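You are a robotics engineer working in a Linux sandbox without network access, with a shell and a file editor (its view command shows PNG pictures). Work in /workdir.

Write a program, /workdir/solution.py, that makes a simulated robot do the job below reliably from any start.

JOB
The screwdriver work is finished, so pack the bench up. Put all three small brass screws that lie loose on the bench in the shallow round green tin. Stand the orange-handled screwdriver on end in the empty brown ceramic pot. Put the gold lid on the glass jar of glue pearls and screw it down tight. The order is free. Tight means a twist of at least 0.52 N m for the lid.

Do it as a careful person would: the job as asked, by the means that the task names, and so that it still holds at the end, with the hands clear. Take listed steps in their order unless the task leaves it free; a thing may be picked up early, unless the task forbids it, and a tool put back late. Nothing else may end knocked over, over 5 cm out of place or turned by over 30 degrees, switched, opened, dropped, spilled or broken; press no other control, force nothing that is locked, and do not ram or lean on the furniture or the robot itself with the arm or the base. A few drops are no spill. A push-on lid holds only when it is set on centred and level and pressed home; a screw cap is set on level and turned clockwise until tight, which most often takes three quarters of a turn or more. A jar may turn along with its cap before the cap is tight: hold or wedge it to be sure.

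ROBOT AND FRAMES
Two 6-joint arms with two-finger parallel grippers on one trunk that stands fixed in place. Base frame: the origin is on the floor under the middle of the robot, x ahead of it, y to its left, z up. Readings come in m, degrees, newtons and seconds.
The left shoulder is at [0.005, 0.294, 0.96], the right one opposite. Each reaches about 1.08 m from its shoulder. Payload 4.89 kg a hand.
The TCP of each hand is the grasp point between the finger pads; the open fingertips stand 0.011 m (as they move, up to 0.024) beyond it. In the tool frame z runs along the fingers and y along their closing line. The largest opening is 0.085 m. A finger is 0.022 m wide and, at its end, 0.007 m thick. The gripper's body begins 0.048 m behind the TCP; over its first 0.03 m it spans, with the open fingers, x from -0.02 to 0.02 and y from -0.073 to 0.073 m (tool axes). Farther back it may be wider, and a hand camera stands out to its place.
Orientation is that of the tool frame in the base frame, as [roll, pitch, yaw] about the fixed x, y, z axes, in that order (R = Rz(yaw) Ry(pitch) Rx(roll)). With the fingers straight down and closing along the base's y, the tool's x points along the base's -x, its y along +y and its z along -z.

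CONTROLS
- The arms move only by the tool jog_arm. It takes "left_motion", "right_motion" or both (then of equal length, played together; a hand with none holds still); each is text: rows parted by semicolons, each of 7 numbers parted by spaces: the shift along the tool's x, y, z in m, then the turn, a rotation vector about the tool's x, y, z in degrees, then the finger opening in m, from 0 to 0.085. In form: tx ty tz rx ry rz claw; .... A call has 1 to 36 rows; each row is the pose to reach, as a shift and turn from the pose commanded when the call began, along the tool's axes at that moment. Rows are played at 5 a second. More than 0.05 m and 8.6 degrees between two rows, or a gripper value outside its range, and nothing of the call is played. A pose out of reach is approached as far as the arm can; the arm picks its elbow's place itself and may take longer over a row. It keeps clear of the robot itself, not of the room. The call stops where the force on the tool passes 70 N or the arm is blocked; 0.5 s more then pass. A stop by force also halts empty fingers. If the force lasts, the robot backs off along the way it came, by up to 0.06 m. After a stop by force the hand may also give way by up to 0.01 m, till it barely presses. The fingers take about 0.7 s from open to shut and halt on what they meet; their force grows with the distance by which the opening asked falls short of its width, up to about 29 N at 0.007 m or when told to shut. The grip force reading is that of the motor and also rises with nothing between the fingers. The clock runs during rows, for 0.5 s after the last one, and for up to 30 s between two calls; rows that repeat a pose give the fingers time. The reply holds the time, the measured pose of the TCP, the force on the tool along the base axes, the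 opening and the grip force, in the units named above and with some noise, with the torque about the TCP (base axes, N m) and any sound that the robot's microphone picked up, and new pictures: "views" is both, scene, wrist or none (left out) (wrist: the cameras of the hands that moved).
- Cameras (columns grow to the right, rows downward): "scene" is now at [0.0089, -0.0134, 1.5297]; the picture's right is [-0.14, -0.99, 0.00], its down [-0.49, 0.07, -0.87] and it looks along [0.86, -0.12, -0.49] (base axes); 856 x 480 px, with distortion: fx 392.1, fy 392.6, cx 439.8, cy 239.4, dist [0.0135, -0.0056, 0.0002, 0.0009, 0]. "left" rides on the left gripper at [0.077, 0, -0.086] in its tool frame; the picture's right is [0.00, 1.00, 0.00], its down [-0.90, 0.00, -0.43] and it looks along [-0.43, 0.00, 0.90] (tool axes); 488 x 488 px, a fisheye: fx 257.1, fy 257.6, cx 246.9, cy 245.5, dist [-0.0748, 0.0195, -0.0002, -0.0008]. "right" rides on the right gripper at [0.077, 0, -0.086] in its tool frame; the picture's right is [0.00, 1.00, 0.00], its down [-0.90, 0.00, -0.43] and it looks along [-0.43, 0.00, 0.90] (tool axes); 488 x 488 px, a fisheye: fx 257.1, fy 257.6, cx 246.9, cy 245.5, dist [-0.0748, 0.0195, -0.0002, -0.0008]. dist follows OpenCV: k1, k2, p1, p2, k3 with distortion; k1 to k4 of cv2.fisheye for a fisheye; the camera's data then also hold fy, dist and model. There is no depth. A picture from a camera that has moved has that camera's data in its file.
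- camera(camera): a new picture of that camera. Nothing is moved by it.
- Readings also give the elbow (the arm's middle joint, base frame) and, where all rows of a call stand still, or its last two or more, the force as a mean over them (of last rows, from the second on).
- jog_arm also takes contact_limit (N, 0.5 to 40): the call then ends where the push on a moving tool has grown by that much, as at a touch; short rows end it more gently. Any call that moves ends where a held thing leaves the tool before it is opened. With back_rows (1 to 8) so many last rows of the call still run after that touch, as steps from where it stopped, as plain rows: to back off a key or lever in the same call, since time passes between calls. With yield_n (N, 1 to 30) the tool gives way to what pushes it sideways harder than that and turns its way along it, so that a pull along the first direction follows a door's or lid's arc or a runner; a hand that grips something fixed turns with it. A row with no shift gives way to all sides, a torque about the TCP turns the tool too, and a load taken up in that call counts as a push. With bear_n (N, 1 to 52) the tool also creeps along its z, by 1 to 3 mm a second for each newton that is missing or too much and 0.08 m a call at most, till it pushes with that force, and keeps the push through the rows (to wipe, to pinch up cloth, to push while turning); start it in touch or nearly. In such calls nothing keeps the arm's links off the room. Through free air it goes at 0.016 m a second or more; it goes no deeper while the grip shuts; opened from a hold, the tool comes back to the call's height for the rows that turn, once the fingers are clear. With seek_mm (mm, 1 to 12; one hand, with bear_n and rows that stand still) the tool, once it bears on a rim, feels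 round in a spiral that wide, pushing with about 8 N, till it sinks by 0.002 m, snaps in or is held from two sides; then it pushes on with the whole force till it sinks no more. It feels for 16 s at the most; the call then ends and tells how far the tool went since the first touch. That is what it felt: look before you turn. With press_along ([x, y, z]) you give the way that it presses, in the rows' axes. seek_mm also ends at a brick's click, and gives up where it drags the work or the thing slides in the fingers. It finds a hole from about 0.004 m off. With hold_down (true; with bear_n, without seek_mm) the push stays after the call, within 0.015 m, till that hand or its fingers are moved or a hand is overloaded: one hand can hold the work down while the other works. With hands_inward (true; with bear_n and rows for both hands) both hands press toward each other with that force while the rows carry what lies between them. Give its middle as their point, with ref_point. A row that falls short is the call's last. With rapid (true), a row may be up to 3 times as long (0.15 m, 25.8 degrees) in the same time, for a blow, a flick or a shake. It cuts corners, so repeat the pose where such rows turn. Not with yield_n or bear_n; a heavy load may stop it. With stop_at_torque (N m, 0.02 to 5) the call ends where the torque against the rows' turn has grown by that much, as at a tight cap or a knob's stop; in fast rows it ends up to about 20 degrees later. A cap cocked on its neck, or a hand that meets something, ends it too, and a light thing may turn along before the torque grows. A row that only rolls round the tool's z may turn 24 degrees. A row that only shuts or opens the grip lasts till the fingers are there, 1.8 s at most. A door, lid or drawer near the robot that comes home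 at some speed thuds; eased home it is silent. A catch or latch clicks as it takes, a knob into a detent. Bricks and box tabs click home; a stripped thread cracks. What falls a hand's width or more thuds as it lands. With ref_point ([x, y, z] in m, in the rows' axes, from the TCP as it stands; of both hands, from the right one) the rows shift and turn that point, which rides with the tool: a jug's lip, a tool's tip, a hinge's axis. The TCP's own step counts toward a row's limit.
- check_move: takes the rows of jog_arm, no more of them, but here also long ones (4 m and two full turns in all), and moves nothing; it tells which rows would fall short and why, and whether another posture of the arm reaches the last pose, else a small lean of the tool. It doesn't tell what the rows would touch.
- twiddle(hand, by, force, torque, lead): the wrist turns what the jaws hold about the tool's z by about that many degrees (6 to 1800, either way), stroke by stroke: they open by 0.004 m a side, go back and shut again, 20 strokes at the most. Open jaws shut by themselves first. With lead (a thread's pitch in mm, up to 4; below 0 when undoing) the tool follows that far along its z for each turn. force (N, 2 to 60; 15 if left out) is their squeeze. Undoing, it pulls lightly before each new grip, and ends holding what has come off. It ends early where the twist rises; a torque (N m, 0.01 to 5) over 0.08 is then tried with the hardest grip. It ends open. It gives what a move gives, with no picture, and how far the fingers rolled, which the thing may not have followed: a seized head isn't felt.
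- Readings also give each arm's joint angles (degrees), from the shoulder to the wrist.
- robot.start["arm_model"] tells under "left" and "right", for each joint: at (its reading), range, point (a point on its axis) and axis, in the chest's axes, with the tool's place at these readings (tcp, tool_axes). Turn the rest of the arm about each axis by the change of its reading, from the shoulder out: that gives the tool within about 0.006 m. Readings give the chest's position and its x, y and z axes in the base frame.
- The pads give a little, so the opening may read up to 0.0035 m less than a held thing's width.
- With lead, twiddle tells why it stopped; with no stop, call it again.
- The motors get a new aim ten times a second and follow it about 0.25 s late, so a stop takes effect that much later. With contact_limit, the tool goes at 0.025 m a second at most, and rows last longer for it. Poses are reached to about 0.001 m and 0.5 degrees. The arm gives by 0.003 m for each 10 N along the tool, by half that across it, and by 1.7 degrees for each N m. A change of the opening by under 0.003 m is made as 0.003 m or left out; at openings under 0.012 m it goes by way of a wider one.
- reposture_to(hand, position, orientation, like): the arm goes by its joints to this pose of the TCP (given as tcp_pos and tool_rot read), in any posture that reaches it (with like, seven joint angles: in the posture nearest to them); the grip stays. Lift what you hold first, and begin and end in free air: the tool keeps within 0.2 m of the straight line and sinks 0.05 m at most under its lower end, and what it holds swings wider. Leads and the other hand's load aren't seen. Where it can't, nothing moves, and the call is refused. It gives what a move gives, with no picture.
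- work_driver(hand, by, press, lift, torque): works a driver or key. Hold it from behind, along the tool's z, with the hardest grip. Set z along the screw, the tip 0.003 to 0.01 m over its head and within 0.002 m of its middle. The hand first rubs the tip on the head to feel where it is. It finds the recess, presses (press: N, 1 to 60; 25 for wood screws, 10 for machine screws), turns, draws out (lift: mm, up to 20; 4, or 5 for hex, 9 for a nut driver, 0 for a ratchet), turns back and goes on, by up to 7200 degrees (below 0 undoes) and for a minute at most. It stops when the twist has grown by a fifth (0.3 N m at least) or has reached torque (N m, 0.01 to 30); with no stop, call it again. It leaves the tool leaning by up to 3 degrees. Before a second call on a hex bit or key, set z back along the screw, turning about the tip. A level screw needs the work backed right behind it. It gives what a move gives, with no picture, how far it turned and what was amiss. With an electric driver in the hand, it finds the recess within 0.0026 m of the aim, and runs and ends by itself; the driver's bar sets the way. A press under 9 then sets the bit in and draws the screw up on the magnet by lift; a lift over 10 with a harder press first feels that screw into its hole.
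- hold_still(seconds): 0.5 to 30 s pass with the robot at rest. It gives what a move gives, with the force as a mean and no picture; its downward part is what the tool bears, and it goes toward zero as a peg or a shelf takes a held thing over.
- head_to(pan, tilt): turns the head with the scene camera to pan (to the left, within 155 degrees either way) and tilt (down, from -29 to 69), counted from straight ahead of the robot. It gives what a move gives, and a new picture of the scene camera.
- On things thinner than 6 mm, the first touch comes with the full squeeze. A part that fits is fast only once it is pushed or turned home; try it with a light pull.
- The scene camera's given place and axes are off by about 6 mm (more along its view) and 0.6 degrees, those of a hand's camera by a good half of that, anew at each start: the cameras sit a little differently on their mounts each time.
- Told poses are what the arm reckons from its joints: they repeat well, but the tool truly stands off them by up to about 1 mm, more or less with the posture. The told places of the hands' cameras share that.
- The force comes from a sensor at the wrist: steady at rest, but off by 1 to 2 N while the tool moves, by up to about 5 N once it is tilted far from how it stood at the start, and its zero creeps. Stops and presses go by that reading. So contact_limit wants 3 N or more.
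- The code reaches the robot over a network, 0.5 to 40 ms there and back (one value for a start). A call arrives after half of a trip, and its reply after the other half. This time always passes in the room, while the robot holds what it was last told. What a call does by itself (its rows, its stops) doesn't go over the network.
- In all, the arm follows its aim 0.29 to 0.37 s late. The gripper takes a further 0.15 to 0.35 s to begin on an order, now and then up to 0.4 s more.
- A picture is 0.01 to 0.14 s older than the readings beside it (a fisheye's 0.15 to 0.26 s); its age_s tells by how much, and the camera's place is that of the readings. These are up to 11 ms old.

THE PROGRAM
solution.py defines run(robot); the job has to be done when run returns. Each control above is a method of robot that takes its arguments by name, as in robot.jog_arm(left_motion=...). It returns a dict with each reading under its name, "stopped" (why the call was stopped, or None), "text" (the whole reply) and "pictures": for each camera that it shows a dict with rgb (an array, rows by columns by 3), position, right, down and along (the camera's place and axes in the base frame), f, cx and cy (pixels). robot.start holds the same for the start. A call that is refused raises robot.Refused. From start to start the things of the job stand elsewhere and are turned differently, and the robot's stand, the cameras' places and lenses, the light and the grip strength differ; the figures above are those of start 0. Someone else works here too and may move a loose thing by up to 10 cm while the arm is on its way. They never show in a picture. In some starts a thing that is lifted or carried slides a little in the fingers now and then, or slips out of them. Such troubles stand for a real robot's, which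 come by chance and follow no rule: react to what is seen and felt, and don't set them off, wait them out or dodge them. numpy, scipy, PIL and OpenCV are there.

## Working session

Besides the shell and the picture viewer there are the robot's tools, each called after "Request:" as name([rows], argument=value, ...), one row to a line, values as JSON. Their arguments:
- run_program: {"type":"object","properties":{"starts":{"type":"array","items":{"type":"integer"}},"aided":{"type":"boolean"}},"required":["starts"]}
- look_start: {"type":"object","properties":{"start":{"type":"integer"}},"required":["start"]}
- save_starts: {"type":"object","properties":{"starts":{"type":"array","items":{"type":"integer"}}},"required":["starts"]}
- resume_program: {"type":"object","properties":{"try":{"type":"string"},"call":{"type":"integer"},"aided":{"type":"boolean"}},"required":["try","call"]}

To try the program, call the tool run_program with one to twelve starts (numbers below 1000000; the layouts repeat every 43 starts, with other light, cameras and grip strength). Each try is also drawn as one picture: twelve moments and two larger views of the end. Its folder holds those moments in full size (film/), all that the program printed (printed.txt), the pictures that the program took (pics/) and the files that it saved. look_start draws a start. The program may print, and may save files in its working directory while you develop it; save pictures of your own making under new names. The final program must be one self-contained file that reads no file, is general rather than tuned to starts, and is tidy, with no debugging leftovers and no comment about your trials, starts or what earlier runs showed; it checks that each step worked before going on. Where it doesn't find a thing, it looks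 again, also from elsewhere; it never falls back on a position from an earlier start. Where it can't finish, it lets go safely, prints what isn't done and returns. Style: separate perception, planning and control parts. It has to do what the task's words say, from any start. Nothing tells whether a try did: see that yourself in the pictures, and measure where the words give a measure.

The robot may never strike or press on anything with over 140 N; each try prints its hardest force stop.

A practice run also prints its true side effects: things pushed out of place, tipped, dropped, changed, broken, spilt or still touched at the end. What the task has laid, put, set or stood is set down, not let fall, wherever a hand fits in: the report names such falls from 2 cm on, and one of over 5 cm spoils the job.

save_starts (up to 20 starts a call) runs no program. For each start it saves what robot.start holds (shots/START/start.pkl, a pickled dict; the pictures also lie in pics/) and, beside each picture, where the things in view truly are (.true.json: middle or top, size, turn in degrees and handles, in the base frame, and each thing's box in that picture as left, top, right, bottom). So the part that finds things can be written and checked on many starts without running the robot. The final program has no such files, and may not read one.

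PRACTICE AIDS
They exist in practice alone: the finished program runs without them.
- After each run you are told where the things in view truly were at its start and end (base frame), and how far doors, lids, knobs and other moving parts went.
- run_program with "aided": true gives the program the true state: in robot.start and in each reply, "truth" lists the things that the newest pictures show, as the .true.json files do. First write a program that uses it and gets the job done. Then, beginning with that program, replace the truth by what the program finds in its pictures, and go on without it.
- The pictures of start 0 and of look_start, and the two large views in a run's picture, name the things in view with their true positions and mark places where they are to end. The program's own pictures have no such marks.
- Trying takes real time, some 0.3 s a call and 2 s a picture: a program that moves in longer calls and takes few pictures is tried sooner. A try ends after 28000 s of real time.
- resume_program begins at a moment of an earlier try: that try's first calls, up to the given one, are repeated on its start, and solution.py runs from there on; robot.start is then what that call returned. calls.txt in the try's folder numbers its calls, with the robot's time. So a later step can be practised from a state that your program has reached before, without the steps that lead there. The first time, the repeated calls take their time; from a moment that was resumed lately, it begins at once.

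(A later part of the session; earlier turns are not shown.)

```bash
cd /workdir && cat src/30_arm.py src/38_grasps.py
```

```text
# ======================================================================================
# Planning
# ======================================================================================

TURNING_JOINTS = [0, 1, 3, 4, 5, 6]
PARKED = np.array([-48.0, -12.0, 84.0, 72.0, 90.0, -48.0])
SIDEWAYS = np.array([-20.0, -20.0, 100.0, -20.0, -90.0, 0.0])
FOREARM = slice(8, 12)
TRUNK_FRONT = 0.12
HOVER = 0.06
HOLD_HOVER = 0.09
TRAVEL_HEIGHT = 0.17
CARRY_HEIGHT = 0.017
COLLAR = -0.007
LID_GRIP = 0.0215
LID_SEAT = 0.0995
JAR_GRIP = 0.085
JAR_HOLD = 0.05
REGRIP_OPENING = 0.07


class Arm:
    """Closed-form kinematics of one six-joint arm, for batches of postures or poses."""

    def __init__(self, start, side):
        model, chest = start["arm_model"][side], np.array(start["chest position"])
        point = np.array(model["point"])[TURNING_JOINTS] + chest
        axis = np.array(model["axis"])[TURNING_JOINTS]
        reach = np.array(model["tcp"]) + chest - point[4]
        self.mirror = 1 if side == "left" else -1
        self.base = point[0]
        self.upper = np.linalg.norm(np.cross(point[2] - point[1], axis[1]))
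        self.fore = np.linalg.norm(np.cross(point[3] - point[2], axis[1]))
        self.upper_offset = (point[1] - point[0]) @ axis[1]
        self.wrist_offset = (point[4] - point[0]) @ axis[1]
        self.wrist, self.tool = abs(reach @ axis[4]), abs(reach @ axis[5])
        self.limits = np.array(model["range"])[TURNING_JOINTS]

    def _chain(self, joints):
        angle = np.radians(joints)[..., None]
        out = direction(-self.mirror * joints[..., 0])
        across = np.cross(UP, out)

        def pitched(pitch):
            return out * np.sin(pitch) + UP * np.cos(pitch)

        shoulder, bend, pitch, swing, spin = (angle[..., i, :] for i in range(1, 6))
        elbow = self.base + self.upper * pitched(shoulder)
        first = elbow + self.fore * pitched(shoulder + bend)
        second = first + self.wrist_offset * across
        link = pitched(shoulder + bend - pitch + np.pi / 2)
        third = second + self.wrist * link
        z = -pitched(shoulder + bend - pitch) * np.sin(swing) - self.mirror * across * np.cos(swing)
        x = -link * np.cos(spin) + self.mirror * np.cross(z, link) * np.sin(spin)
        return across, elbow, first, second, third, x, z

    def poses(self, joints):
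        *_, third, x, z = self._chain(joints)
        poses = np.zeros(joints.shape[:-1] + (4, 4))
        poses[..., :3, :] = np.stack([x, np.cross(z, x), z, third + self.tool * z], axis=-1)
        poses[..., 3, 3] = 1.0
        return poses

    def link_balls(self, joints):
        """Centres (..., n, 3) and radii (n,) of balls that cover the links."""
        across, elbow, first, second, third, _, _ = self._chain(joints)
        shoulder, knee = self.base + self.upper_offset * across, elbow + self.upper_offset * across
        centres = [shoulder + (knee - shoulder) * t for t in (0.4, 0.6, 0.8, 1.0)]
        centres += [elbow + (first - elbow) * t for t in np.linspace(0, 1, 8)]
        centres += [(first + second) / 2, second, (second + third) / 2, third]
        radii = [0.06] * 3 + [0.08, 0.08] + [0.05] * 6 + [0.062, 0.048, 0.064, 0.048, 0.064]
        return np.stack(centres, axis=-2), np.array(radii)

    def own_room(self, joints, opening):
        """The least gap between the hand and its own forearm, or between the wrist and the trunk."""
        links, radii = self.link_balls(joints)
        hand = hand_balls(opening)
        offsets = transform(self.poses(joints), hand[:, :3])[..., None, :] - links[..., None, FOREARM, :]
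        to_forearm = np.linalg.norm(offsets, axis=-1) - hand[:, 3:] - radii[FOREARM]
        return np.minimum(to_forearm.min(axis=(-1, -2)) - 0.004, links[..., -1, 0] - radii[-1] - TRUNK_FRONT)

    def solve(self, poses, wrist=1):
        """Elbow-up joint angles for the poses, NaN where out of reach; `wrist` -1 flips the wrist."""
        x, z = poses[..., :3, 0], poses[..., :3, 2]
        centre = poses[..., :3, 3] - self.tool * z - self.base

        def dot(a, b):
            return np.sum(a * b, axis=-1)

        with np.errstate(invalid="ignore"):
            heading = np.arctan2(centre[..., 1], centre[..., 0]) - np.arcsin(
                self.wrist_offset / np.hypot(centre[..., 0], centre[..., 1]))
            out = direction(np.degrees(heading))
            swing = wrist * np.arccos(np.clip(-self.mirror * dot(z, np.cross(UP, out)), -1, 1))
            dip = np.arctan2(-wrist * dot(z, out), -wrist * z[..., 2])
            link = out * np.cos(dip)[..., None] - UP * np.sin(dip)[..., None]
            end = centre - self.wrist * link
            ahead, above = dot(end, out), end[..., 2]
            bend = np.arccos((ahead ** 2 + above ** 2 - self.upper ** 2 - self.fore ** 2)
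                             / (2 * self.upper * self.fore))
            shoulder = np.arctan2(ahead, above) - np.arctan2(
                self.fore * np.sin(bend), self.upper + self.fore * np.cos(bend))
            spin = np.arctan2(self.mirror * dot(x, np.cross(z, link)), -dot(x, link))
            joints = np.degrees(np.stack([-self.mirror * heading, shoulder, bend,
                                          shoulder + bend - dip, swing, spin], axis=-1))
            middle = self.limits.mean(axis=1)
            return middle + wrap(joints - middle)

    def slack(self, joints):
        """Degrees left to the nearest joint limit or singular posture; negative if unusable."""
        to_limit = np.minimum(joints - self.limits[:, 0], self.limits[:, 1] - joints).min(axis=-1)
        to_singular = np.minimum(joints[..., 2] - 8.0, np.abs(joints[..., 4]) - 10.0)
        return np.nan_to_num(np.minimum(to_limit, to_singular) - 4.0, nan=-90.0)



@dataclass(frozen=True)
class Load:
    """A thing in a hand: its frame as seen from the tool, its width there, and where it was taken up."""
    thing: Thing
    local: np.ndarray
    width: float
    taken_at: np.ndarray

    @property
    def release_opening(self):
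        return min(OPEN, 1.1 * self.width + 0.01)

    def balls(self):
        balls = self.thing.kind.balls()
        return np.column_stack([transform(self.local, balls[:, :3]), balls[:, 3]])


@dataclass(frozen=True)
class Grasp:
    """A way to take a thing, or a stack of them: pose, opening to come with, width once shut, and cost."""
    pose: np.ndarray
    opening: np.ndarray
    width: np.ndarray
    cost: np.ndarray

    def __getitem__(self, which):
        return Grasp(self.pose[which], self.opening[which], self.width[which], self.cost[which])

    def load(self, thing):
        return Load(thing, np.linalg.inv(self.pose) @ thing.frame, self.width, self.pose)


def resting_poses(points, axes, openings, pinch_depth, gap):
    """Poses that pinch over the points, with the lowest corner of a finger `gap` above them."""
    tips = np.array([fingertip(opening) for opening in openings])
    slope_x, slope_y, slope_z = np.moveaxis(axes[:, 2], -1, 0)
    pinch = np.column_stack([-0.009 * np.clip(slope_x / 0.35, -1, 1), np.zeros(len(tips)), tips - pinch_depth])
    poses = pose_holding(points, axes, pinch)
    lowest = slope_z * tips - 0.011 * np.abs(slope_x) - (openings / 2 + 0.007) * np.abs(slope_y)
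    poses[:, 2, 3] = points[..., 2] + gap - lowest
    return poses


def screw_grasps(screw):
    """With the fingertips down on the bench: best upright and from the sides, just under the head.

    Fingers that close askew swing the screw round; they do that best at its middle.
    """
    skew, along, half_turn, lean, roll, slack = combinations_of(
        (0, 10, -10, 20, -20, 32, -32, 43, -43, 52, -52, 62, -62, 75, -75, 90), (0.014, 0.009, 0.0, -0.005, -0.011),
        (0, 180), np.arange(-48.0, 33.0, 8.0), (0, 5, -5, 10, -10), (0.007, 0.0035))
    places, radii = np.transpose(SCREW.spine)
    aside = np.abs((places - along[:, None]) * np.sin(np.radians(skew))[:, None]) + radii
    openings = np.ceil((aside.max(axis=1) + slack) / 0.002) * 0.004
    points = screw.place + along[:, None] * screw.frame[:3, 0]
    poses = resting_poses(points, tool_axes(screw.heading + skew + half_turn, lean, roll), openings, 0.003, 0.0)
    off_best = np.abs(along - 0.009 * (np.abs(skew) < 45)) / 0.02
    costs = (np.interp(np.abs(skew), (0, 20, 43, 62, 90), (0.0, 0.4, 1.4, 2.0, 4.5)) + (lean / 32) ** 2
             + np.abs(roll / 7) ** 3 + off_best * np.where(lean, 3.0, 1.0) + 0.7 * (slack < 0.005))
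    return Grasp(poses, openings, np.full(len(poses), 0.008), costs)[(np.abs(skew) < 45) | (along == 0)]


def driver_grasps(driver):
    """At the collar, leaning toward the butt so that the hand still points down once it is upright."""
    lean, roll, opening = combinations_of(np.arange(15.0, 46.0, 5.0), np.arange(-20.0, 21.0, 10.0), (0.055, 0.043))
    about_axis = Rotation.from_rotvec(roll[:, None] * driver.frame[:3, 0], degrees=True).as_matrix()
    axes = about_axis @ tool_axes(driver.heading, -lean)
    collar = driver.place + COLLAR * driver.frame[:3, 0]
    poses = pose_holding(collar + DRIVER.axis_height * UP, axes, [0.0, 0.0, 0.012])
    above_bench = resting_poses(collar, axes, np.minimum(opening, 0.03), 0.0, 0.002)[:, 2, 3]
    poses = backed(poses, np.maximum((above_bench - poses[:, 2, 3]) / -axes[:, 2, 2], 0.0)[:, None])
    costs = ((lean - 27) / 12) ** 2 + (roll / 12) ** 2 + 0.5 * (opening < 0.05)
    return Grasp(poses, opening, np.full(len(poses), 0.028), costs)


def round_grasps(thing, height):
    """Across a round thing from above, with the TCP at this height over its foot."""
    heading, lean = combinations_of(np.arange(0.0, 360.0, 10.0), np.arange(-24.0, 25.0, 6.0))
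    poses = make_pose(thing.place + height * UP, tool_axes(heading, lean))
    widths = np.full(len(poses), 2 * thing.kind.radius - 0.001)
    return Grasp(poses, np.minimum(widths + 0.023, OPEN), widths, (lean / 8) ** 2)


def grasps_for(thing):
    if thing.kind is SCREW:
        return screw_grasps(thing)
    if thing.kind is DRIVER:
        return driver_grasps(thing)
    return round_grasps(thing, LID_GRIP if thing.kind is LID else JAR_GRIP)


@dataclass(frozen=True)
class Goals:
    """Frames in which a thing may end and their costs, in or on a target or on the bare bench.

    It is lowered there from `rise` above, and counts as set down if it touches within `leeway`.
    """
    frames: np.ndarray
    costs: np.ndarray
    rise: float
    leeway: float
    target: Thing = None


def bench_goals(places, headings=(0.0,)):
    frames = np.array([level_pose(place, heading) for place in places for heading in headings])
    return Goals(frames, np.zeros(len(frames)), CARRY_HEIGHT, 0.006)


def tin_goals(tin, taken):
    """Places on the tin's floor, along a radius, where the fingers keep off the points that are taken."""
    bearing, half_turn, offset = combinations_of(np.arange(0.0, 360.0, 20.0), (0, 180), (0.015, 0.004))
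    places = tin.place + TIN_FLOOR * UP + offset[:, None] * direction(bearing)
    frames = np.array([level_pose(place, heading) for place, heading in zip(places, bearing + half_turn)])
    local = transform(np.linalg.inv(frames), taken)
    gaps = np.max(np.abs(local[..., :2]) - (0.015, 0.024), axis=-1).min(axis=-1, initial=1.0)
    return Goals(frames, 2.0 * ramp(-gaps, -0.004, 0.008) + 0.5 * (offset < 0.01), 0.03, 0.0125, tin)


def jar_goals(jar):
    """The lid on the jar's neck."""
    frames = np.array([level_pose(jar.place + LID_SEAT * UP, heading) for heading in np.arange(0.0, 360.0, 10.0)])
    return Goals(frames, np.zeros(len(frames)), 0.022, 0.004, jar)


def pot_goals(pot):
    """The screwdriver upright, its butt on the pot's floor."""
    middle = pot.place + (POT_FLOOR + DRIVER.length / 2) * UP
    axes = np.array([turn(UP, heading) @ turn(LEFT, -90.0) for heading in np.arange(0.0, 360.0, 10.0)])
    frames = pose_holding(middle, axes, DRIVER.axis_height * UP)
    return Goals(frames, np.zeros(len(frames)), POT.height + 0.01, 0.02, pot)


class SeatSearch:
    """The odds of where the jar's neck lies, as offsets from where it was seen."""

    def __init__(self):
        self.offsets = Grid.around((0.0, 0.0), 0.007, 0.0005).points(0.0)
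        self.odds = np.exp(-np.sum(self.offsets ** 2, axis=-1) / (2 * 0.0025 ** 2))

    def likeliest(self):
        return self.offsets[np.unravel_index(np.argmax(blur(self.odds, 1.5)), self.odds.shape)]

    def missed(self, offset, hint):
        """Takes in that the lid landed on the rim at this offset, and a hint on which side the neck lies."""
        ways = self.offsets - at_height(offset, 0.0)
        distances = np.linalg.norm(ways, axis=-1) + 1e-4
        self.odds *= np.exp(2.0 * ways @ hint / (np.linalg.norm(hint) + 0.01) / distances)
        self.odds *= (0.15 + 0.85 * ramp(distances, 0.001, 0.0018)) / self.odds.max()


@dataclass(frozen=True)
class Capping:
    """One hand holds the jar in pose `hold`; the other turns the lid in strokes of `sweep` from `heading`."""
    holder: object
    hold: np.ndarray
    turner: object
    heading: float
    sweep: float
    cost: float
```

```bash
cd /workdir && cat src/40_planner.py
```

```text
class Planner:
    """Chooses poses and ways that the arms can reach and that keep clear of everything known."""

    VOXEL = 0.004

    def __init__(self, bench, hands):
        self.bench, self.hands = bench, hands
        self.relief, self.field = None, None
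        self.shunned = []

    def _clutter_distance(self, points):
        if self.relief is not self.bench.relief:
            self.relief = self.bench.relief
            skip = round(self.VOXEL / Bench.AREA.cell)
            free = self.relief[::skip, ::skip, None] <= np.arange(0.0, 0.16, self.VOXEL)
            free[-1, 0, 0] = False
            self.field = (ndimage.distance_transform_edt(free) - 0.5) * self.VOXEL
        index = (points - [*Bench.AREA.corner, self.bench.level]) / self.VOXEL
        return ndimage.map_coordinates(self.field, np.moveaxis(index, -1, 0), order=1, mode="nearest")

    @staticmethod
    def body(hand, joints, opening, load=None):
        """Balls that cover the arm, hand and load, and which of them may come down to the bench."""
        tips = np.vstack([finger_balls(opening)] + ([load.balls()] if load else []))
        tool = np.vstack([tips, hand_balls(opening)])
        links, link_radii = hand.arm.link_balls(joints)
        centres = np.concatenate([transform(hand.arm.poses(joints), tool[:, :3]), links], axis=-2)
        radii = np.concatenate([tool[:, 3], link_radii])
        return centres, radii, np.arange(len(radii)) < len(tips)

    def room(self, hand, joints, opening, load=None, but=(), other_body=None):
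        """The least gap between the arm in each of these postures and anything but the things `but`.

        The other arm counts as it stands now, unless its body is given.
        """
        centres, radii, may_touch = self.body(hand, joints, opening, load)
        gaps = np.minimum.reduce([centres[..., 2] - self.bench.level + 0.016 * may_touch,
                                  self._clutter_distance(centres),
                                  self.bench.clearance(centres, (*but, load and load.thing))]) - radii
        if other_body is None:
            other = next(each for each in self.hands if each is not hand)
            other_body = self.body(other, other.joints, other.width, other.load)
        low, high = centres.min(axis=(0, 1)) - 0.12, centres.max(axis=(0, 1)) + 0.12
        for centre, radius in zip(*other_body[:2]):
            if np.all((low < centre) & (centre < high)):
                gaps = np.minimum(gaps, np.linalg.norm(centres - centre, axis=-1) - radii - radius)
        return np.minimum(gaps.min(axis=-1), hand.arm.own_room(joints, opening))

    def strain(self, hand, stages, opening, wrist=1, margin=0.014, overlap=0.004, **surroundings):
        """The cost of passing through the stages, for each of many ways; infinite where it can't be done.

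        The models are drawn large, so a little overlap (in all, or in each stage) is costly but allowed.
        """
        joints = hand.arm.solve(np.stack(stages, axis=1), wrist)
        slack = hand.arm.slack(joints).min(axis=1)
        usable = (slack > 0) & (np.abs(np.diff(joints, axis=1)).max(axis=(1, 2), initial=0) < 90)
        costs = np.full(len(slack), np.inf)
        if usable.any():
            room = self.room(hand, joints[usable].reshape(-1, 6), opening, **surroundings).reshape(-1, len(stages))
            least = room.min(axis=1)
            tightness = (np.maximum(margin - least, 0) / 0.007) ** 2 + (np.minimum(least + 0.003, 0) / 0.002) ** 2
            costs[usable] = np.where(np.all(room + overlap > 0, axis=1), tightness, np.inf)
        return costs + (np.maximum(12 - slack, 0) / 12) ** 2

    @staticmethod
    def _travel(hand, poses):
        return np.nan_to_num(np.abs(hand.arm.solve(poses) - hand.joints).max(axis=-1)) / 250

    def shun(self, grasp, penalty):
        """Makes grasps like this one dearer from now on."""
        self.shunned.append((grasp.pose, penalty))

    def _snag_costs(self, thing, poses, opening, width):
        """What it costs that the closing fingers may catch hold of something else."""
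        pads = np.vstack([finger_balls(each) for each in np.linspace(opening, width, 5)])
        centres = transform(poses, pads[:, :3])
        gaps = np.minimum(self._clutter_distance(centres), self.bench.clearance(centres, (thing,))) - pads[:, 3]
        return (np.minimum(gaps.min(axis=1), 0) / 0.0015) ** 2

    def _grasp_costs(self, hand, thing, grasps):
        costs = grasps.cost + self._travel(hand, backed(grasps.pose, HOVER))
        by_feel = dict(margin=0.01, overlap=np.array([0.012, 0.012, 0.0])) if thing.kind is SCREW else {}
        for opening in np.unique(grasps.opening):
            poses = grasps.pose[grasps.opening == opening]
            stages = [poses, backed(poses, HOVER / 2), backed(poses, HOVER)]
            costs[grasps.opening == opening] += (self.strain(hand, stages, opening, but=(thing,), **by_feel)
                                                 + self._snag_costs(thing, poses, opening, grasps.width[0]))
        for pose, penalty in self.shunned:
            costs += penalty * (np.linalg.norm((grasps.pose - pose) * [1, 1, 1, 10], axis=(1, 2)) < 0.35)
        return costs

    def _release_costs(self, hand, load, goals):
        poses = goals.frames @ np.linalg.inv(load.local)
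        in_tin = goals.target is not None and goals.target.kind is TIN
        near = dict(but=(load.thing,) if in_tin else (load.thing, goals.target), margin=0.006 if in_tin else 0.014)
        lowering = [shifted(poses, 0.004 * UP), shifted(poses, goals.rise * UP)]
        leaving = [backed(poses, HOVER / 3), backed(poses, HOVER)]
        return poses, goals.costs + np.maximum(self.strain(hand, lowering, load.release_opening, load=load, **near),
                                               self.strain(hand, leaving, load.release_opening, **near))

    def transfer(self, thing, goals):
        """The best hand and grasp for taking the thing to one of the goals, or None."""
        grasps, best, least = grasps_for(thing), None, np.inf
        batches = np.array_split(np.argsort(grasps.cost), math.ceil(len(grasps.cost) / 500))
        for batch, hand in itertools.product((grasps[numbers] for numbers in batches), self.hands):
            if batch.cost[0] >= least:
                break
            costs, workable = self._grasp_costs(hand, thing, batch), 0
            for number in np.argsort(costs):
                if costs[number] >= least or workable >= 15:
                    break
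                cost = costs[number] + self._release_costs(hand, batch[number].load(thing), goals)[1].min()
                workable += cost < np.inf
                if cost < least:
                    best, least = (hand, replace(batch[number], cost=cost)), cost
        return best

    def release(self, hand, goals):
        """The pose in which the hand best lets go of its load."""
        poses, costs = self._release_costs(hand, hand.load, goals)
        if not np.isfinite(costs).any():
            raise Trouble(f"there is no way to set the {hand.load.thing.kind.name} down there")
        return poses[np.argmin(costs + self._travel(hand, poses))]

    def peek(self, hand, hover):
        """A pose beside the hover from which the hand's camera sees past the load."""
        shifts = np.array([0.0, 0.02, 0.035, 0.05])
        poses = shifted(hover, -shifts[:, None] * at_height(hover[:3, 0], 0.0))
        return poses[np.argmin(self.strain(hand, [poses], hand.width, margin=0.008, load=hand.load) - 40 * shifts)]

    def nudge(self, screw):
        """The best hand for tipping a standing screw over with shut fingers, and its poses before and after."""
        headings = np.arange(0.0, 360.0, 20.0)
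        push = direction(headings + 90.0)
        over = make_pose(screw.place + (fingertip(SHUT) + 0.014) * UP, tool_axes(headings))
        before, after = shifted(over, -0.022 * push), shifted(over, 0.005 * push)
        costs = self.bench.pitfalls(screw.place + 0.04 * push, 0.05, screw) + np.array(
            [self.strain(hand, [backed(before, HOVER), before, after], SHUT) for hand in self.hands])
        if not np.isfinite(costs).any():
            raise Trouble("no hand can tip the standing screw over")
        side, number = np.unravel_index(np.argmin(costs), costs.shape)
        return self.hands[side], before[number], after[number]

    def vantage(self, hand, point, height, heading=None):
        """The cost and pose of the best look down on a point from this height."""
        headings, lean, pull = combinations_of(
            np.arange(0.0, 360.0, 10.0), (0.0, -12.0, -24.0), np.arange(0.0, 0.26, 0.02))
        eyes = at_height(point, self.bench.level + height) - pull[:, None] * direction(
            heading_of(point - hand.arm.base))
        axes = tool_axes(headings, lean)
        poses = pose_holding(eyes, axes, CAMERA_PLACE)
        sight = np.einsum("nji,nj->ni", axes, at_height(point, self.bench.level) - eyes)
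        toward_fingers = np.degrees(np.arctan2(-sight[:, 0], sight[:, 2]))
        detour = self._travel(hand, poses) if heading is None else np.abs(wrap(headings - heading)) / 25
        costs = self.strain(hand, [poses, shifted(poses, -0.02 * UP)], OPEN) + detour + pull / 0.04 - lean / 20
        costs += np.maximum(np.abs(toward_fingers - 3) - 15, 0) / 4
        return costs.min(), poses[np.argmin(costs)]

    def capping(self, jar, but=()):
        """The best way to hold the jar where it stands and turn its lid, or None."""
        headings = np.arange(0.0, 360.0, 10.0)
        caps = make_pose(jar.place + (LID_SEAT + LID_GRIP - 0.004) * UP, tool_axes(headings))
        holds = backed(make_pose(jar.place + JAR_HOLD * UP, tool_axes(headings, -80.0)), 0.005)
        but, options = (jar, *but), []
        for holder, turner in itertools.permutations(self.hands):
            hold_costs = self.strain(holder, [holds, backed(holds, HOLD_HOVER / 2), backed(holds, HOLD_HOVER)], OPEN,
                                     wrist=-1, but=but, other_body=self.body(turner, PARKED, OPEN))
            for hold, hold_cost in zip(holds[np.isfinite(hold_costs)], hold_costs[np.isfinite(hold_costs)]):
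                holding = self.body(holder, holder.arm.solve(hold, -1), 2 * JAR.radius)
                cap_costs = self.strain(turner, [caps, backed(caps, HOVER)], REGRIP_OPENING,
                                        but=but, other_body=holding)
                for steps, price in ((9, 0.0), (6, 0.7)):
                    worst = np.max([np.roll(cap_costs, step) for step in range(steps + 1)], axis=0)
                    options.append(Capping(holder, hold, turner, headings[np.argmin(worst)], 10.0 * steps,
                                           hold_cost + worst.min() + price))
        return min((option for option in options if option.cost < np.inf), key=lambda option: option.cost,
                   default=None)

    def free_places(self, thing, margin):
        """Places in reach of both arms with a margin of bare bench around them, the nearest first."""
        grid = Grid.between((self.bench.edge + 0.07, -0.15), (max(0.8, self.bench.edge + 0.11), 0.3), 0.03)
        places = grid.points(self.bench.level).reshape(-1, 3)
        probes = places + 0.01 * UP
        clear = np.minimum(self.bench.clearance(probes, (thing,)), self._clutter_distance(probes)) > margin
        return sorted(places[clear], key=lambda place: apart(place, thing.place))

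    def work_place(self, jar, but=()):
        """Where the jar should stand to be screwed shut: where it is if that will do, else nearby."""
        best, least = None, np.inf
        for place in [jar.place] + self.free_places(jar, JAR.radius + 0.025):
            distance = apart(place, jar.place)
            price = 1.5 + distance / 0.1 if distance else 0.0
            if price >= least:
                break
            capping = self.capping(Thing(jar.kind, level_pose(place, 0.0)), (jar, *but))
            if capping and price + capping.cost < least and (not distance or self.transfer(jar, bench_goals([place]))):
                best, least = place, price + capping.cost
        if best is None:
            raise Trouble("there is no place where both hands can work on the jar")
        return best

    def turning_place(self, hand, pot):
        """A pose near the pot with open bench around it, to which the hand can skim as it is."""
        here = hand.pose
        places = Grid.around(pot.place, 0.2, 0.025).points(here[2, 3]).reshape(-1, 3)
        costs = self.bench.pitfalls(places, 0.2, hand.load.thing) + 5 * np.linalg.norm(places - pot.place, axis=1)
        costs += 1.5 * ramp(-self._clutter_distance(places), -0.1, -0.03)
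        best, least = here, 10.0
        for number, swing in itertools.product(np.argsort(costs), (0.0, 30.0, -30.0, 60.0, -60.0)):
            if costs[number] >= least:
                break
            pose = make_pose(places[number], turn(UP, swing) @ here[:3, :3])
            way = shifted(straight(here, pose, 0.04, 20.0), 0.025 * UP)[:, None]
            cost = costs[number] + abs(swing) / 150 + self.strain(hand, [pose[None]], hand.width, load=hand.load)[0]
            if cost < least and self.strain(hand, way, hand.width, overlap=-0.004, load=hand.load)[0] < np.inf:
                best, least = pose, cost
        return best

    def route(self, hand, goal, but=()):
        """Poses from where the hand stands to the goal, by the best way that keeps clear."""
        start, opening = hand.pose, max(hand.opening, hand.width)
        ends = np.array([hand.joints, hand.arm.solve(goal, hand.wrist)])
        if not np.isfinite(ends).all():
            raise Trouble(f"a pose is out of the {hand.side} arm's reach")
        start_room, goal_room = self.room(hand, ends, opening, hand.load, but)

        def rooms(poses):
            """The room in each pose (none if it is out of reach), and how much is wanted there."""
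            joints, room = hand.arm.solve(poses, hand.wrist), np.full(poses.shape[:-2], -1.0)
            usable = hand.arm.slack(joints) > min(0.0, *hand.arm.slack(ends)) - 1.0
            if usable.any():
                room[usable] = self.room(hand, joints[usable], opening, hand.load, but)
            from_start, from_goal = (np.linalg.norm((poses - end)[..., :3, 3], axis=-1) for end in (start, goal))
            return room, np.minimum(0.02, np.minimum(start_room + 0.12 * from_start, goal_room + 0.12 * from_goal))

        best, least = None, np.inf
        for cost, poses in self._ways(hand, start, goal, ends, rooms):
            if cost >= least:
                break
            steady = np.abs(np.diff(np.vstack([ends[0], hand.arm.solve(poses, hand.wrist)]), axis=0)).max() < 30
            if steady:
                room, wanted = rooms(poses)
                cost += 40 * max((wanted - room).max() - 0.003, 0.0)
                if cost < least and room.min() > min(0.004, start_room - 0.002, goal_room - 0.002):
                    best, least = poses, cost
        if best is None:
            raise Trouble(f"there is no clear way for the {hand.side} arm")
        return best

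    @staticmethod
    def _skim(poses, rooms):
        """The places of the poses, each raised just as far as it and its neighbours need to keep clear."""
        lifts = np.arange(0.0, 0.2, 0.0125)
        room, wanted = rooms(shifted(poses[:, None], lifts[:, None] * UP))
        needed = lifts[np.argmax(room > wanted - 0.001, axis=1)]
        return poses[:, :3, 3] + ndimage.maximum_filter1d(needed, 3)[:, None] * UP

    def _risk(self, load, track):
        middles = (track[1:] + track[:-1]) / 2
        harm = self.bench.pitfalls(middles, np.maximum(middles[:, 2] - load.taken_at[2, 3], 0.0), load.thing)
        return harm @ np.linalg.norm(np.diff(track, axis=0), axis=1)

    def _ways(self, hand, start, goal, ends, rooms):
        """Yields costs and ways to the goal, the cheapest first: up and back, across in a bow, and down again.

        Empty hands go high. Loads keep low and off places where a slip would lose them.
        """
        (here, there), options = (start[:3, 3], goal[:3, 3]), []
        lowest, far = min(here[2], there[2]), apart(here, there) > 0.06
        wished = max(lowest, self.bench.level + TRAVEL_HEIGHT * (far and not hand.load))
        floors = {wished, *(lowest + lift for lift in (0.0, 0.02, 0.045, 0.08, 0.12, 0.17, 0.24))}
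        bows = (0.0, 0.05, -0.05, 0.1, -0.1, 0.16, -0.16) if far else (0.0,)
        share = np.linspace(0.0, 1.0, 25)
        aside = np.sin(np.pi * share)[:, None] * direction(heading_of(there - here) + 90.0)
        turning = hand.arm.poses(np.linspace(*ends, len(share)))
        for floor, pull, bow in itertools.product(floors, (0.0, 0.05, 0.11, 0.2), bows):
            first, second = (at_height(end, max(end[2], floor)) - pull * (apart(end, hand.arm.base) > 0.6)
                             * direction(heading_of(end - hand.arm.base)) for end in (here, there))
            track = np.linspace(first, second, len(share)) + bow * aside
            if hand.load and floor == lowest and not pull:
                track = self._skim(make_pose(track, turning[:, :3, :3]), rooms)
            cost = self._risk(hand.load, np.vstack([here, track, there])) if hand.load else abs(floor - wished)
            options.append((cost + 0.4 * pull + 0.2 * abs(bow), track))
        step, swing = (0.02, 5.0) if hand.load else (0.035, 7.0)
        rows_to_turn = [pose_gap(a, b)[1] / swing + 1e-6 for a, b in zip(turning, turning[1:])]
        for cost, track in sorted(options, key=lambda option: option[0]):
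            rows = np.cumsum([0.0, *np.maximum(np.linalg.norm(np.diff(track, axis=0), axis=1) / step, rows_to_turn)])
            shares = np.interp(np.linspace(0.0, rows[-1], 1 + math.ceil(rows[-1])), rows, share)
            across = make_pose(np.column_stack([np.interp(shares, share, values) for values in track.T]),
                               hand.arm.poses(ends[0] + shares[:, None] * (ends[1] - ends[0]))[:, :3, :3])
            across[0, :3, :3], across[-1, :3, :3] = start[:3, :3], goal[:3, :3]
            rise, descent = straight(start, across[0], step), straight(across[-1], goal, step)
            yield cost, np.concatenate([rise, across[1:], descent])
```

```bash
cd /workdir && cat src/50_control.py src/60_worker.py
```

```text
# ======================================================================================
# Control
# ======================================================================================

ROWS_PER_CALL = 36
EMPTY = 0.002
TOUCH = 4.0
THREAD_PITCH = 3.5
SNUG_TWIST = 0.2
TIGHT_TWIST = 0.72
ENOUGH_TWIST = 0.6


class Rig:
    """The robot and its latest readings."""

    def __init__(self, robot):
        self.robot = robot
        self.readings = dict(robot.start)

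    def call(self, control, **arguments):
        try:
            reply = getattr(self.robot, control)(**arguments)
        except self.robot.Refused as refusal:
            raise Trouble(f"{control} was refused: {refusal}") from refusal
        self.readings.update(reply)
        return reply


class Hand:
    """Moves one arm and its gripper, and reads its sensors."""

    def __init__(self, rig, side):
        self.rig, self.side = rig, side
        self.arm = Arm(rig.robot.start, side)
        self.lens = Lens(rig.robot.start["pictures"][side])
        self.opening, self.load = OPEN, None
        self.slips = []  # the places where a screw left the fingers

    def _reading(self, name):
        return self.rig.readings[f"{self.side}_{name}"]

    @property
    def pose(self):
        axes = Rotation.from_euler("xyz", self._reading("tool_rot"), degrees=True).as_matrix()
        return make_pose(self._reading("tcp_pos"), axes)

    @property
    def joints(self):
        return np.array(self._reading("joint angles"))[TURNING_JOINTS]

    @property
    def wrist(self):
        return 1 if self.joints[4] > 0 else -1

    @property
    def width(self):
        return self._reading("width")

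    @property
    def holding(self):
        """Whether something keeps the fingers from closing as far as they were told."""
        return self.width > self.opening + EMPTY

    @property
    def force(self):
        return np.array(self._reading("contact_force"))

    @property
    def twist(self):
        """The torque on the tool about the vertical."""
        return self._reading("torque")[2]

    def look(self):
        return View(self.rig.call("camera", camera=self.side)["pictures"][self.side], self.lens, self.width)

    def _jog(self, poses, **options):
        local = np.linalg.inv(self.pose) @ poses
        rows = np.column_stack([local[:, :3, 3],
                                Rotation.from_matrix(local[:, :3, :3]).as_rotvec(degrees=True),
                                np.full(len(poses), self.opening)])
        text = ";".join(" ".join(f"{value:.5f}" for value in row) for row in rows)
        stopped = self.rig.call("jog_arm", **{f"{self.side}_motion": text}, **options)["stopped"] or ""
        if self.load:
            kind = self.load.thing.kind
            slid = kind is not SCREW and self.width < self.load.width - 0.003
            if "left the tool" in stopped or slid or not self.holding:
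                self.slips += [self.pose[:3, 3]] * (kind is SCREW)
                self.let_go(lower_first=self.holding)
                raise Trouble(f"the {kind.name} slipped in the fingers")
        if stopped and "asked" not in stopped:
            raise Trouble(f"the {self.side} arm was stopped: {stopped}")
        return bool(stopped)

    def follow(self, poses, **options):
        """Plays the poses and comes to rest; True if a touch or twist that was asked for ended it."""
        poses = np.concatenate([poses, poses[-1:]])
        for part in np.array_split(poses, math.ceil(len(poses) / ROWS_PER_CALL)):
            if self._jog(part, **options):
                return True
        length, angle = pose_gap(self.pose, poses[-1])
        if length > 0.015 or angle > 5.0:
            raise Trouble(f"the {self.side} arm fell short by {length:.3f} m, {angle:.0f} degrees")
        return False

    def move(self, pose, step=0.015):
        self.follow(straight(self.pose, pose, step))

    def settle(self, pose):
        """Takes out what a long move has left over."""
        for _ in range(2):
            length, angle = pose_gap(self.pose, pose)
            if length > 0.0012 or angle > 0.8:
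                self.move(pose)

    def feel(self, pose):
        """Goes straight toward the pose, slowly at the end; True if it touched something on the way."""
        poses = straight(self.pose, pose, 0.0015)
        early, late = poses[:-12], poses[-12:]
        return self.follow(np.concatenate([early[2::3], late]), contact_limit=TOUCH)

    def press(self, force):
        """Keeps pushing along the fingers until the hand is moved again."""
        self._jog(np.array([self.pose] * 8), bear_n=force, hold_down=True)

    def sense(self):
        """The force and the torque on the tool, as means over a few readings at rest."""
        readings = []
        for _ in range(4):
            self.rig.call("hold_still", seconds=0.5)
            readings.append([self.force, self._reading("torque")])
        return np.mean(readings, axis=0)

    def set_opening(self, opening):
        self.opening = opening
        self._jog(np.array([self.pose] * 3))

    def grip(self, width, name):
        """Shuts the fingers on something that should have this width."""
        self.set_opening(SHUT)
        if abs(self.width - width) > 0.005:
            raise Trouble(f"the fingers shut to {self.width:.4f} m, which is not the {name}")

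    def pinch(self):
        """Shuts the fingers by steps, so that a screw swings round between them or is held gently by its ends."""
        before = self.force
        for opening in (*np.arange(self.opening - 0.006, 0.012, -0.006), SHUT):
            self.set_opening(opening)
            if apart(self.force, before) > TOUCH:
                raise Trouble("a finger catches on something beside the screw")
            if self.holding and (opening == SHUT or self._reading("grip_force") > 8.0):
                return
        raise Trouble("the fingers shut without the screw")

    def let_go(self, lower_first=False):
        """Opens just enough to free the load, if need be after lowering it to a touch, and draws back."""
        load, self.load = self.load, None
        if lower_first:
            self.feel(shifted(self.pose, -0.2 * UP))
        self.set_opening(load.release_opening)
        self.move(backed(self.pose, HOVER), 0.008)

    def reposture(self, joints):
        pose = self.arm.poses(joints)
        like = np.zeros(7)
        like[TURNING_JOINTS] = joints
        angles = Rotation.from_matrix(pose[:3, :3]).as_euler("xyz", degrees=True)
        self.rig.call("reposture_to", hand=self.side, position=pose[:3, 3].tolist(),
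                      orientation=angles.tolist(), like=like.tolist())
        if np.abs(self.joints - joints).max() > 10.0:
            raise Trouble(f"the {self.side} arm did not take up its posture")

    def spin(self, sweep):
        """Turns clockwise under a light push; True if a rising twist ended it."""
        poses = np.array([rolled(self.pose, angle) for angle in np.arange(3.0, sweep + 1.0, 3.0)])
        return self._jog(poses, bear_n=5.0, stop_at_torque=SNUG_TWIST)

    def unscrew(self, most):
        """Undoes the cap in the fingers; True if it has come off and is held."""
        reply = self.rig.call("twiddle", hand=self.side, by=-most, force=40, torque=1.2, lead=-THREAD_PITCH)
        return "come off" in (reply["stopped"] or "")

    def wrench(self, sweep, step=2.0):
        """Turns clockwise in small steps until it is tight or the twist grows no more; returns the twist."""
        zero, twists = self.twist, [0.0]
        while len(twists) * step <= sweep and twists[-1] < TIGHT_TWIST:
            self._jog(np.array([rolled(self.pose, step)] * 3))
            twists.append(self.twist - zero)
            if len(twists) > 6 and max(twists[-5:]) < max(twists[:-5]) + 0.02:
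                break
        return max(twists)


STATIONS = {"left": ((0.68, 0.37, -30), (0.86, 0.27, -110), (0.68, 0.15, 20), (0.86, 0.04, 110)),
            "right": ((0.68, -0.52, 30), (0.86, -0.43, 110), (0.68, -0.30, -20), (0.86, -0.20, -110),
                      (0.68, -0.07, 30))}
STATION_SHIFTS = ((0.0, 0.0), (0.02, 0.05), (0.03, -0.05), (-0.03, 0.02))
SURVEY_HEIGHT = 0.27
JAR_WEIGHT = 2.1
SEATING_PUSH = 5.0
PINCH_TRIES, SEAT_TRIES = 4, 12
LEAST_TURN, MOST_TURN = 150.0, 450.0


class Worker:
    """The robot's skills. Each checks its own outcome and draws back before it reports trouble."""

    def __init__(self, robot):
        rig = Rig(robot)
        self.hands = [Hand(rig, side) for side in ("left", "right")]
        self.bench = Bench()
        self.planner = Planner(self.bench, self.hands)
        self.surveys = 0
        self.lifted = defaultdict(list)  # for each kind of thing, the places where one was taken up

    def go(self, hand, pose, but=()):
        hand.follow(self.planner.route(hand, pose, but))

    def look(self, hand):
        view = hand.look()
        self.bench.review(view)
        return view

    def park(self, but=None):
        for hand in self.hands:
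            if hand is not but and np.abs(hand.joints - PARKED).max() > 10.0:
                self.go(hand, hand.arm.poses(PARKED if hand.wrist > 0 else SIDEWAYS))
                if hand.wrist < 0:
                    hand.reposture(PARKED)

    def survey(self):
        """Looks the whole bench over, from other places each time, and models it anew."""
        shift, views = STATION_SHIFTS[self.surveys % len(STATION_SHIFTS)], []
        height = SURVEY_HEIGHT + (0.06 if self.lifted[DRIVER.name] else 0.0)
        for hand in self.hands:
            self.park(but=hand)
            hand.opening = OPEN
            for x, y, heading in STATIONS[hand.side]:
                cost, pose = self.planner.vantage(hand, np.array([x + shift[0], y + shift[1], 0.0]), height, heading)
                if cost < np.inf:
                    self.go(hand, pose)
                    views.append(hand.look())
        self.park()
        if not self.surveys:
            self.bench.calibrate(views)
        self.surveys += 1
        self.bench.find_things(views, self.lifted, [place for hand in self.hands for place in hand.slips])

    def inspect(self, thing, hand=None):
        """Looks down on a thing from close by and corrects its place; returns the view."""
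        height = max(0.2, thing.kind.height + 0.15)
        vantages = {each: self.planner.vantage(each, thing.place, height) for each in ([hand] if hand else self.hands)}
        if not hand:
            hand = min(vantages, key=lambda each: vantages[each][0])
            self.park(but=hand)
        if vantages[hand][0] == np.inf:
            raise OutOfSight(f"there is no way to look at the {thing.kind.name}")
        hand.opening = OPEN
        self.go(hand, vantages[hand][1])
        view = self.look(hand)
        self.bench.relocate(thing, view)
        return view

    def _hover_over(self, thing, goals):
        """Brings a hand over the thing, going by what its own camera sees; returns it and its grasp."""
        looked, hidden = None, False
        for _ in range(5):
            plan = self.planner.transfer(thing, goals)
            if not plan:
                raise OutOfReach(f"no hand can take the {thing.kind.name} where it belongs")
            hand, grasp = plan
            hover = backed(grasp.pose, HOVER)
            length, angle = pose_gap(hand.pose, hover)
            ready = hand is looked and (hidden or length < 0.015 and angle < 15.0)
            self.park(but=hand)
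            hand.opening = float(grasp.opening)
            self.go(hand, hover)
            if ready:
                return hand, grasp
            try:
                self.bench.relocate(thing, self.look(hand))
            except OutOfSight:
                self.inspect(thing, hand)
                hidden = True
            looked = hand
        raise Trouble(f"the {thing.kind.name} shows in another place at each look")

    def _close_on(self, hand, thing, grasp):
        on_bench = thing.kind is SCREW
        hand.feel(backed(grasp.pose, -0.004 * on_bench))
        if (grasp.pose[:3, 3] - hand.pose[:3, 3]) @ grasp.pose[:3, 2] > 0.0035:
            self.planner.shun(grasp, 3.0)
            raise Trouble(f"the fingers met something on their way to the {thing.kind.name}")
        if on_bench:
            rise_of_lower_finger = (grasp.opening - grasp.width) / 2 * abs(grasp.pose[2, 1])
            hand.move(shifted(hand.pose, -rise_of_lower_finger * UP))
            hand.pinch()
        else:
            hand.settle(grasp.pose)
            hand.grip(grasp.width, thing.kind.name)

    def pick(self, thing, goals):
        """Takes the thing up in a grasp that suits the goals; returns the hand."""
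        for tries_left in reversed(range(PINCH_TRIES if thing.kind is SCREW else 1)):
            hand, grasp = self._hover_over(thing, goals)
            try:
                self._close_on(hand, thing, grasp)
                break
            except Trouble:
                self.planner.shun(grasp, 1.0)
                hand.set_opening(float(grasp.opening))
                hand.move(backed(hand.pose, HOVER))
                if not tries_left:
                    raise
        gripped = shifted(hand.pose, grasp.pose[:3, 1] * ((grasp.pose - hand.pose)[:3, 3] @ grasp.pose[:3, 1]))
        hand.load = Load(thing, np.linalg.inv(gripped) @ thing.frame, hand.width, hand.pose)
        self.lifted[thing.kind.name].append(thing.place)
        hand.move(shifted(hand.pose, CARRY_HEIGHT * UP), 0.008)
        return hand

    def place(self, hand, goals_now):
        """Carries the load to the best of its goals, looks at the target again and sets the load down."""
        goals = goals_now()
        target = goals.target and goals.target.kind
        if target is POT:
            self.go(hand, self.planner.turning_place(hand, goals.target))
        if target:
            hover = shifted(self.planner.release(hand, goals), goals.rise * UP)
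            self.go(hand, self.planner.peek(hand, hover))
            view = self.look(hand)
            if target is POT and not butt_shows(hand.pose @ hand.load.local, view):
                raise Trouble("the screwdriver has shifted in the fingers")
            self.bench.relocate(goals.target, view)
            goals = goals_now()
        pose = self.planner.release(hand, goals)
        self.go(hand, shifted(pose, goals.rise * UP), (goals.target,))
        if target is JAR:
            self.seat_lid(hand, pose)
        else:
            self.lower(hand, pose, goals.rise, goals.leeway)
        if target is POT and butt_shows(hand.pose @ hand.load.local, hand.look()):
            hand.move(shifted(pose, goals.rise * UP))
            raise Trouble("the screwdriver has missed the pot")
        hand.load.thing.frame = hand.pose @ hand.load.local
        hand.let_go()

    @staticmethod
    def lower(hand, pose, rise, leeway):
        """Lowers the load from `rise` above the pose until it touches, which it must do within `leeway`."""
        hand.settle(shifted(pose, rise * UP))
        if not hand.feel(shifted(pose, -0.015 * UP)) or hand.pose[2, 3] - pose[2, 3] > leeway:
            hand.move(shifted(pose, rise * UP))
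            raise Trouble(f"the {hand.load.thing.kind.name} did not come to rest at the height where it should")

    @staticmethod
    def seat_lid(hand, pose):
        """Feels the lid onto the neck, where it proves its seat by taking up the jar's weight.

        While it lands on the rim instead, the torque tells on which side the neck lies.
        """
        search = SeatSearch()
        for _ in range(SEAT_TRIES):
            above = shifted(pose, search.likeliest() + 0.015 * UP)
            hand.move(above)
            hand.settle(above)
            free_force, free_torque = hand.sense()
            if not hand.feel(shifted(above, -0.028 * UP)):
                break
            hand.press(max(SEATING_PUSH + free_force[2], 1.0))
            landed, toward_neck = hand.pose, np.cross(UP, hand.sense()[1] - free_torque)
            hand.move(shifted(landed, 0.0045 * UP))
            if free_force[2] - hand.sense()[0][2] > 0.6 * JAR_WEIGHT and hand.feel(shifted(landed, -0.004 * UP)):
                return
            search.missed((landed - pose)[:3, 3], toward_neck)
        hand.move(shifted(pose, 0.015 * UP))
        raise Trouble("the lid does not find its seat on the jar")

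    def topple(self, screw):
        """Tips over a screw that stands on its head."""
        hand, before, after = self.planner.nudge(screw)
        self.park(but=hand)
        hand.opening = SHUT
        self.go(hand, backed(before, HOVER))
        if not hand.feel(before):
            hand.feel(after)
        hand.move(backed(hand.pose, HOVER))

    def carry(self, thing, goals_now):
        """Takes the thing to one of its goals, by way of the bench's middle if no one hand can."""
        try:
            hand = self.pick(thing, goals_now())
        except OutOfReach:
            places = self.planner.free_places(thing, 0.11 if thing.kind is DRIVER else 0.06)
            if not places:
                raise
            middle = sorted(places, key=lambda place: apart(place, (0.7, 0.0)))[:3]
            halfway = bench_goals(middle, np.arange(0.0, 360.0, 30.0))
            self.place(self.pick(thing, halfway), lambda: halfway)
            hand = self.pick(thing, goals_now())
        self.place(hand, goals_now)

    def take_hold(self, capping, jar):
        """Grips the jar from the side, while the other hand's camera makes sure of its place."""
        holder = capping.holder
        self.park()
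        holder.opening = OPEN
        holder.reposture(SIDEWAYS)
        planned = jar.place.copy()
        self.go(holder, backed(capping.hold, HOLD_HOVER))
        self.inspect(jar, capping.turner)
        hold = shifted(capping.hold, jar.place - planned)
        holder.settle(backed(hold, HOLD_HOVER))
        if holder.feel(hold):
            raise Trouble("the fingers met something on their way to the jar")
        holder.grip(2 * JAR.radius - 0.001, "jar")

    def screw_down(self, capping, jar):
        """Runs the lid down stroke by stroke, then tightens it until the twist is measured to be enough."""
        turner = capping.turner
        self.inspect(jar, turner)
        start = make_pose(jar.place + (LID_SEAT + LID_GRIP - 0.002) * UP, tool_axes(capping.heading))
        turner.opening = 0.08
        self.go(turner, backed(start, HOVER))
        turner.settle(backed(start, HOVER))
        try:
            if turner.feel(start):
                raise Trouble("the fingers met something on their way to the lid")
            turned, snug = 0.0, False
            while not snug and turned < MOST_TURN:
                self._regrip(turner, start)
                snug = turner.spin(capping.sweep)
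                turned += roll_between(start, turner.pose)
            if not LEAST_TURN < turned < MOST_TURN:
                self._take_lid_off(turner, jar)
                raise Trouble("the lid does not run in its thread")
            for _ in range(2):
                self._regrip(turner, start)
                if turner.wrench(capping.sweep) > ENOUGH_TWIST:
                    return
            raise Trouble("the lid does not get tight")
        finally:
            if not turner.load:
                turner.set_opening(REGRIP_OPENING)
                turner.move(backed(turner.pose, HOVER))

    @staticmethod
    def _regrip(turner, start):
        if turner.opening == SHUT:
            turner.set_opening(REGRIP_OPENING)
            turner.move(start)
        turner.settle(start)
        turner.grip(2 * LID.radius - 0.001, "lid")

    def _take_lid_off(self, turner, jar):
        """Undoes the lid and lifts it, to be put back on a bare spot of the bench."""
        lid = Thing(LID, level_pose(jar.place + LID_SEAT * UP, 0.0))
        places = self.planner.free_places(lid, 0.07)[:6]
        if places and turner.unscrew(MOST_TURN + 180.0):
            turner.load = Load(lid, np.linalg.inv(turner.pose) @ level_pose(
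                turner.pose[:3, 3] - LID_GRIP * UP, 0.0), turner.width, turner.pose)
            turner.move(backed(turner.pose, 0.02))
            spot = self.planner.release(turner, bench_goals(places, np.arange(0.0, 360.0, 30.0)))
            turner.load = replace(turner.load, taken_at=spot)

    @staticmethod
    def give_up_hold(holder):
        holder.set_opening(OPEN)
        holder.move(backed(holder.pose, HOLD_HOVER), 0.008)

    def put_back(self, hand):
        """Returns the load to where it was taken up, or failing that sets it down on the spot."""
        try:
            way = self.planner.route(hand, shifted(hand.load.taken_at, 0.025 * UP))
            if not hand.follow(way, contact_limit=3 * TOUCH):
                self.lower(hand, hand.load.taken_at, 0.025, 0.025)
                hand.let_go()
        finally:
            if hand.load:
                hand.let_go(lower_first=True)

    def empty_hands(self):
        for hand in self.hands:
            if hand.load:
                self.put_back(hand)
```

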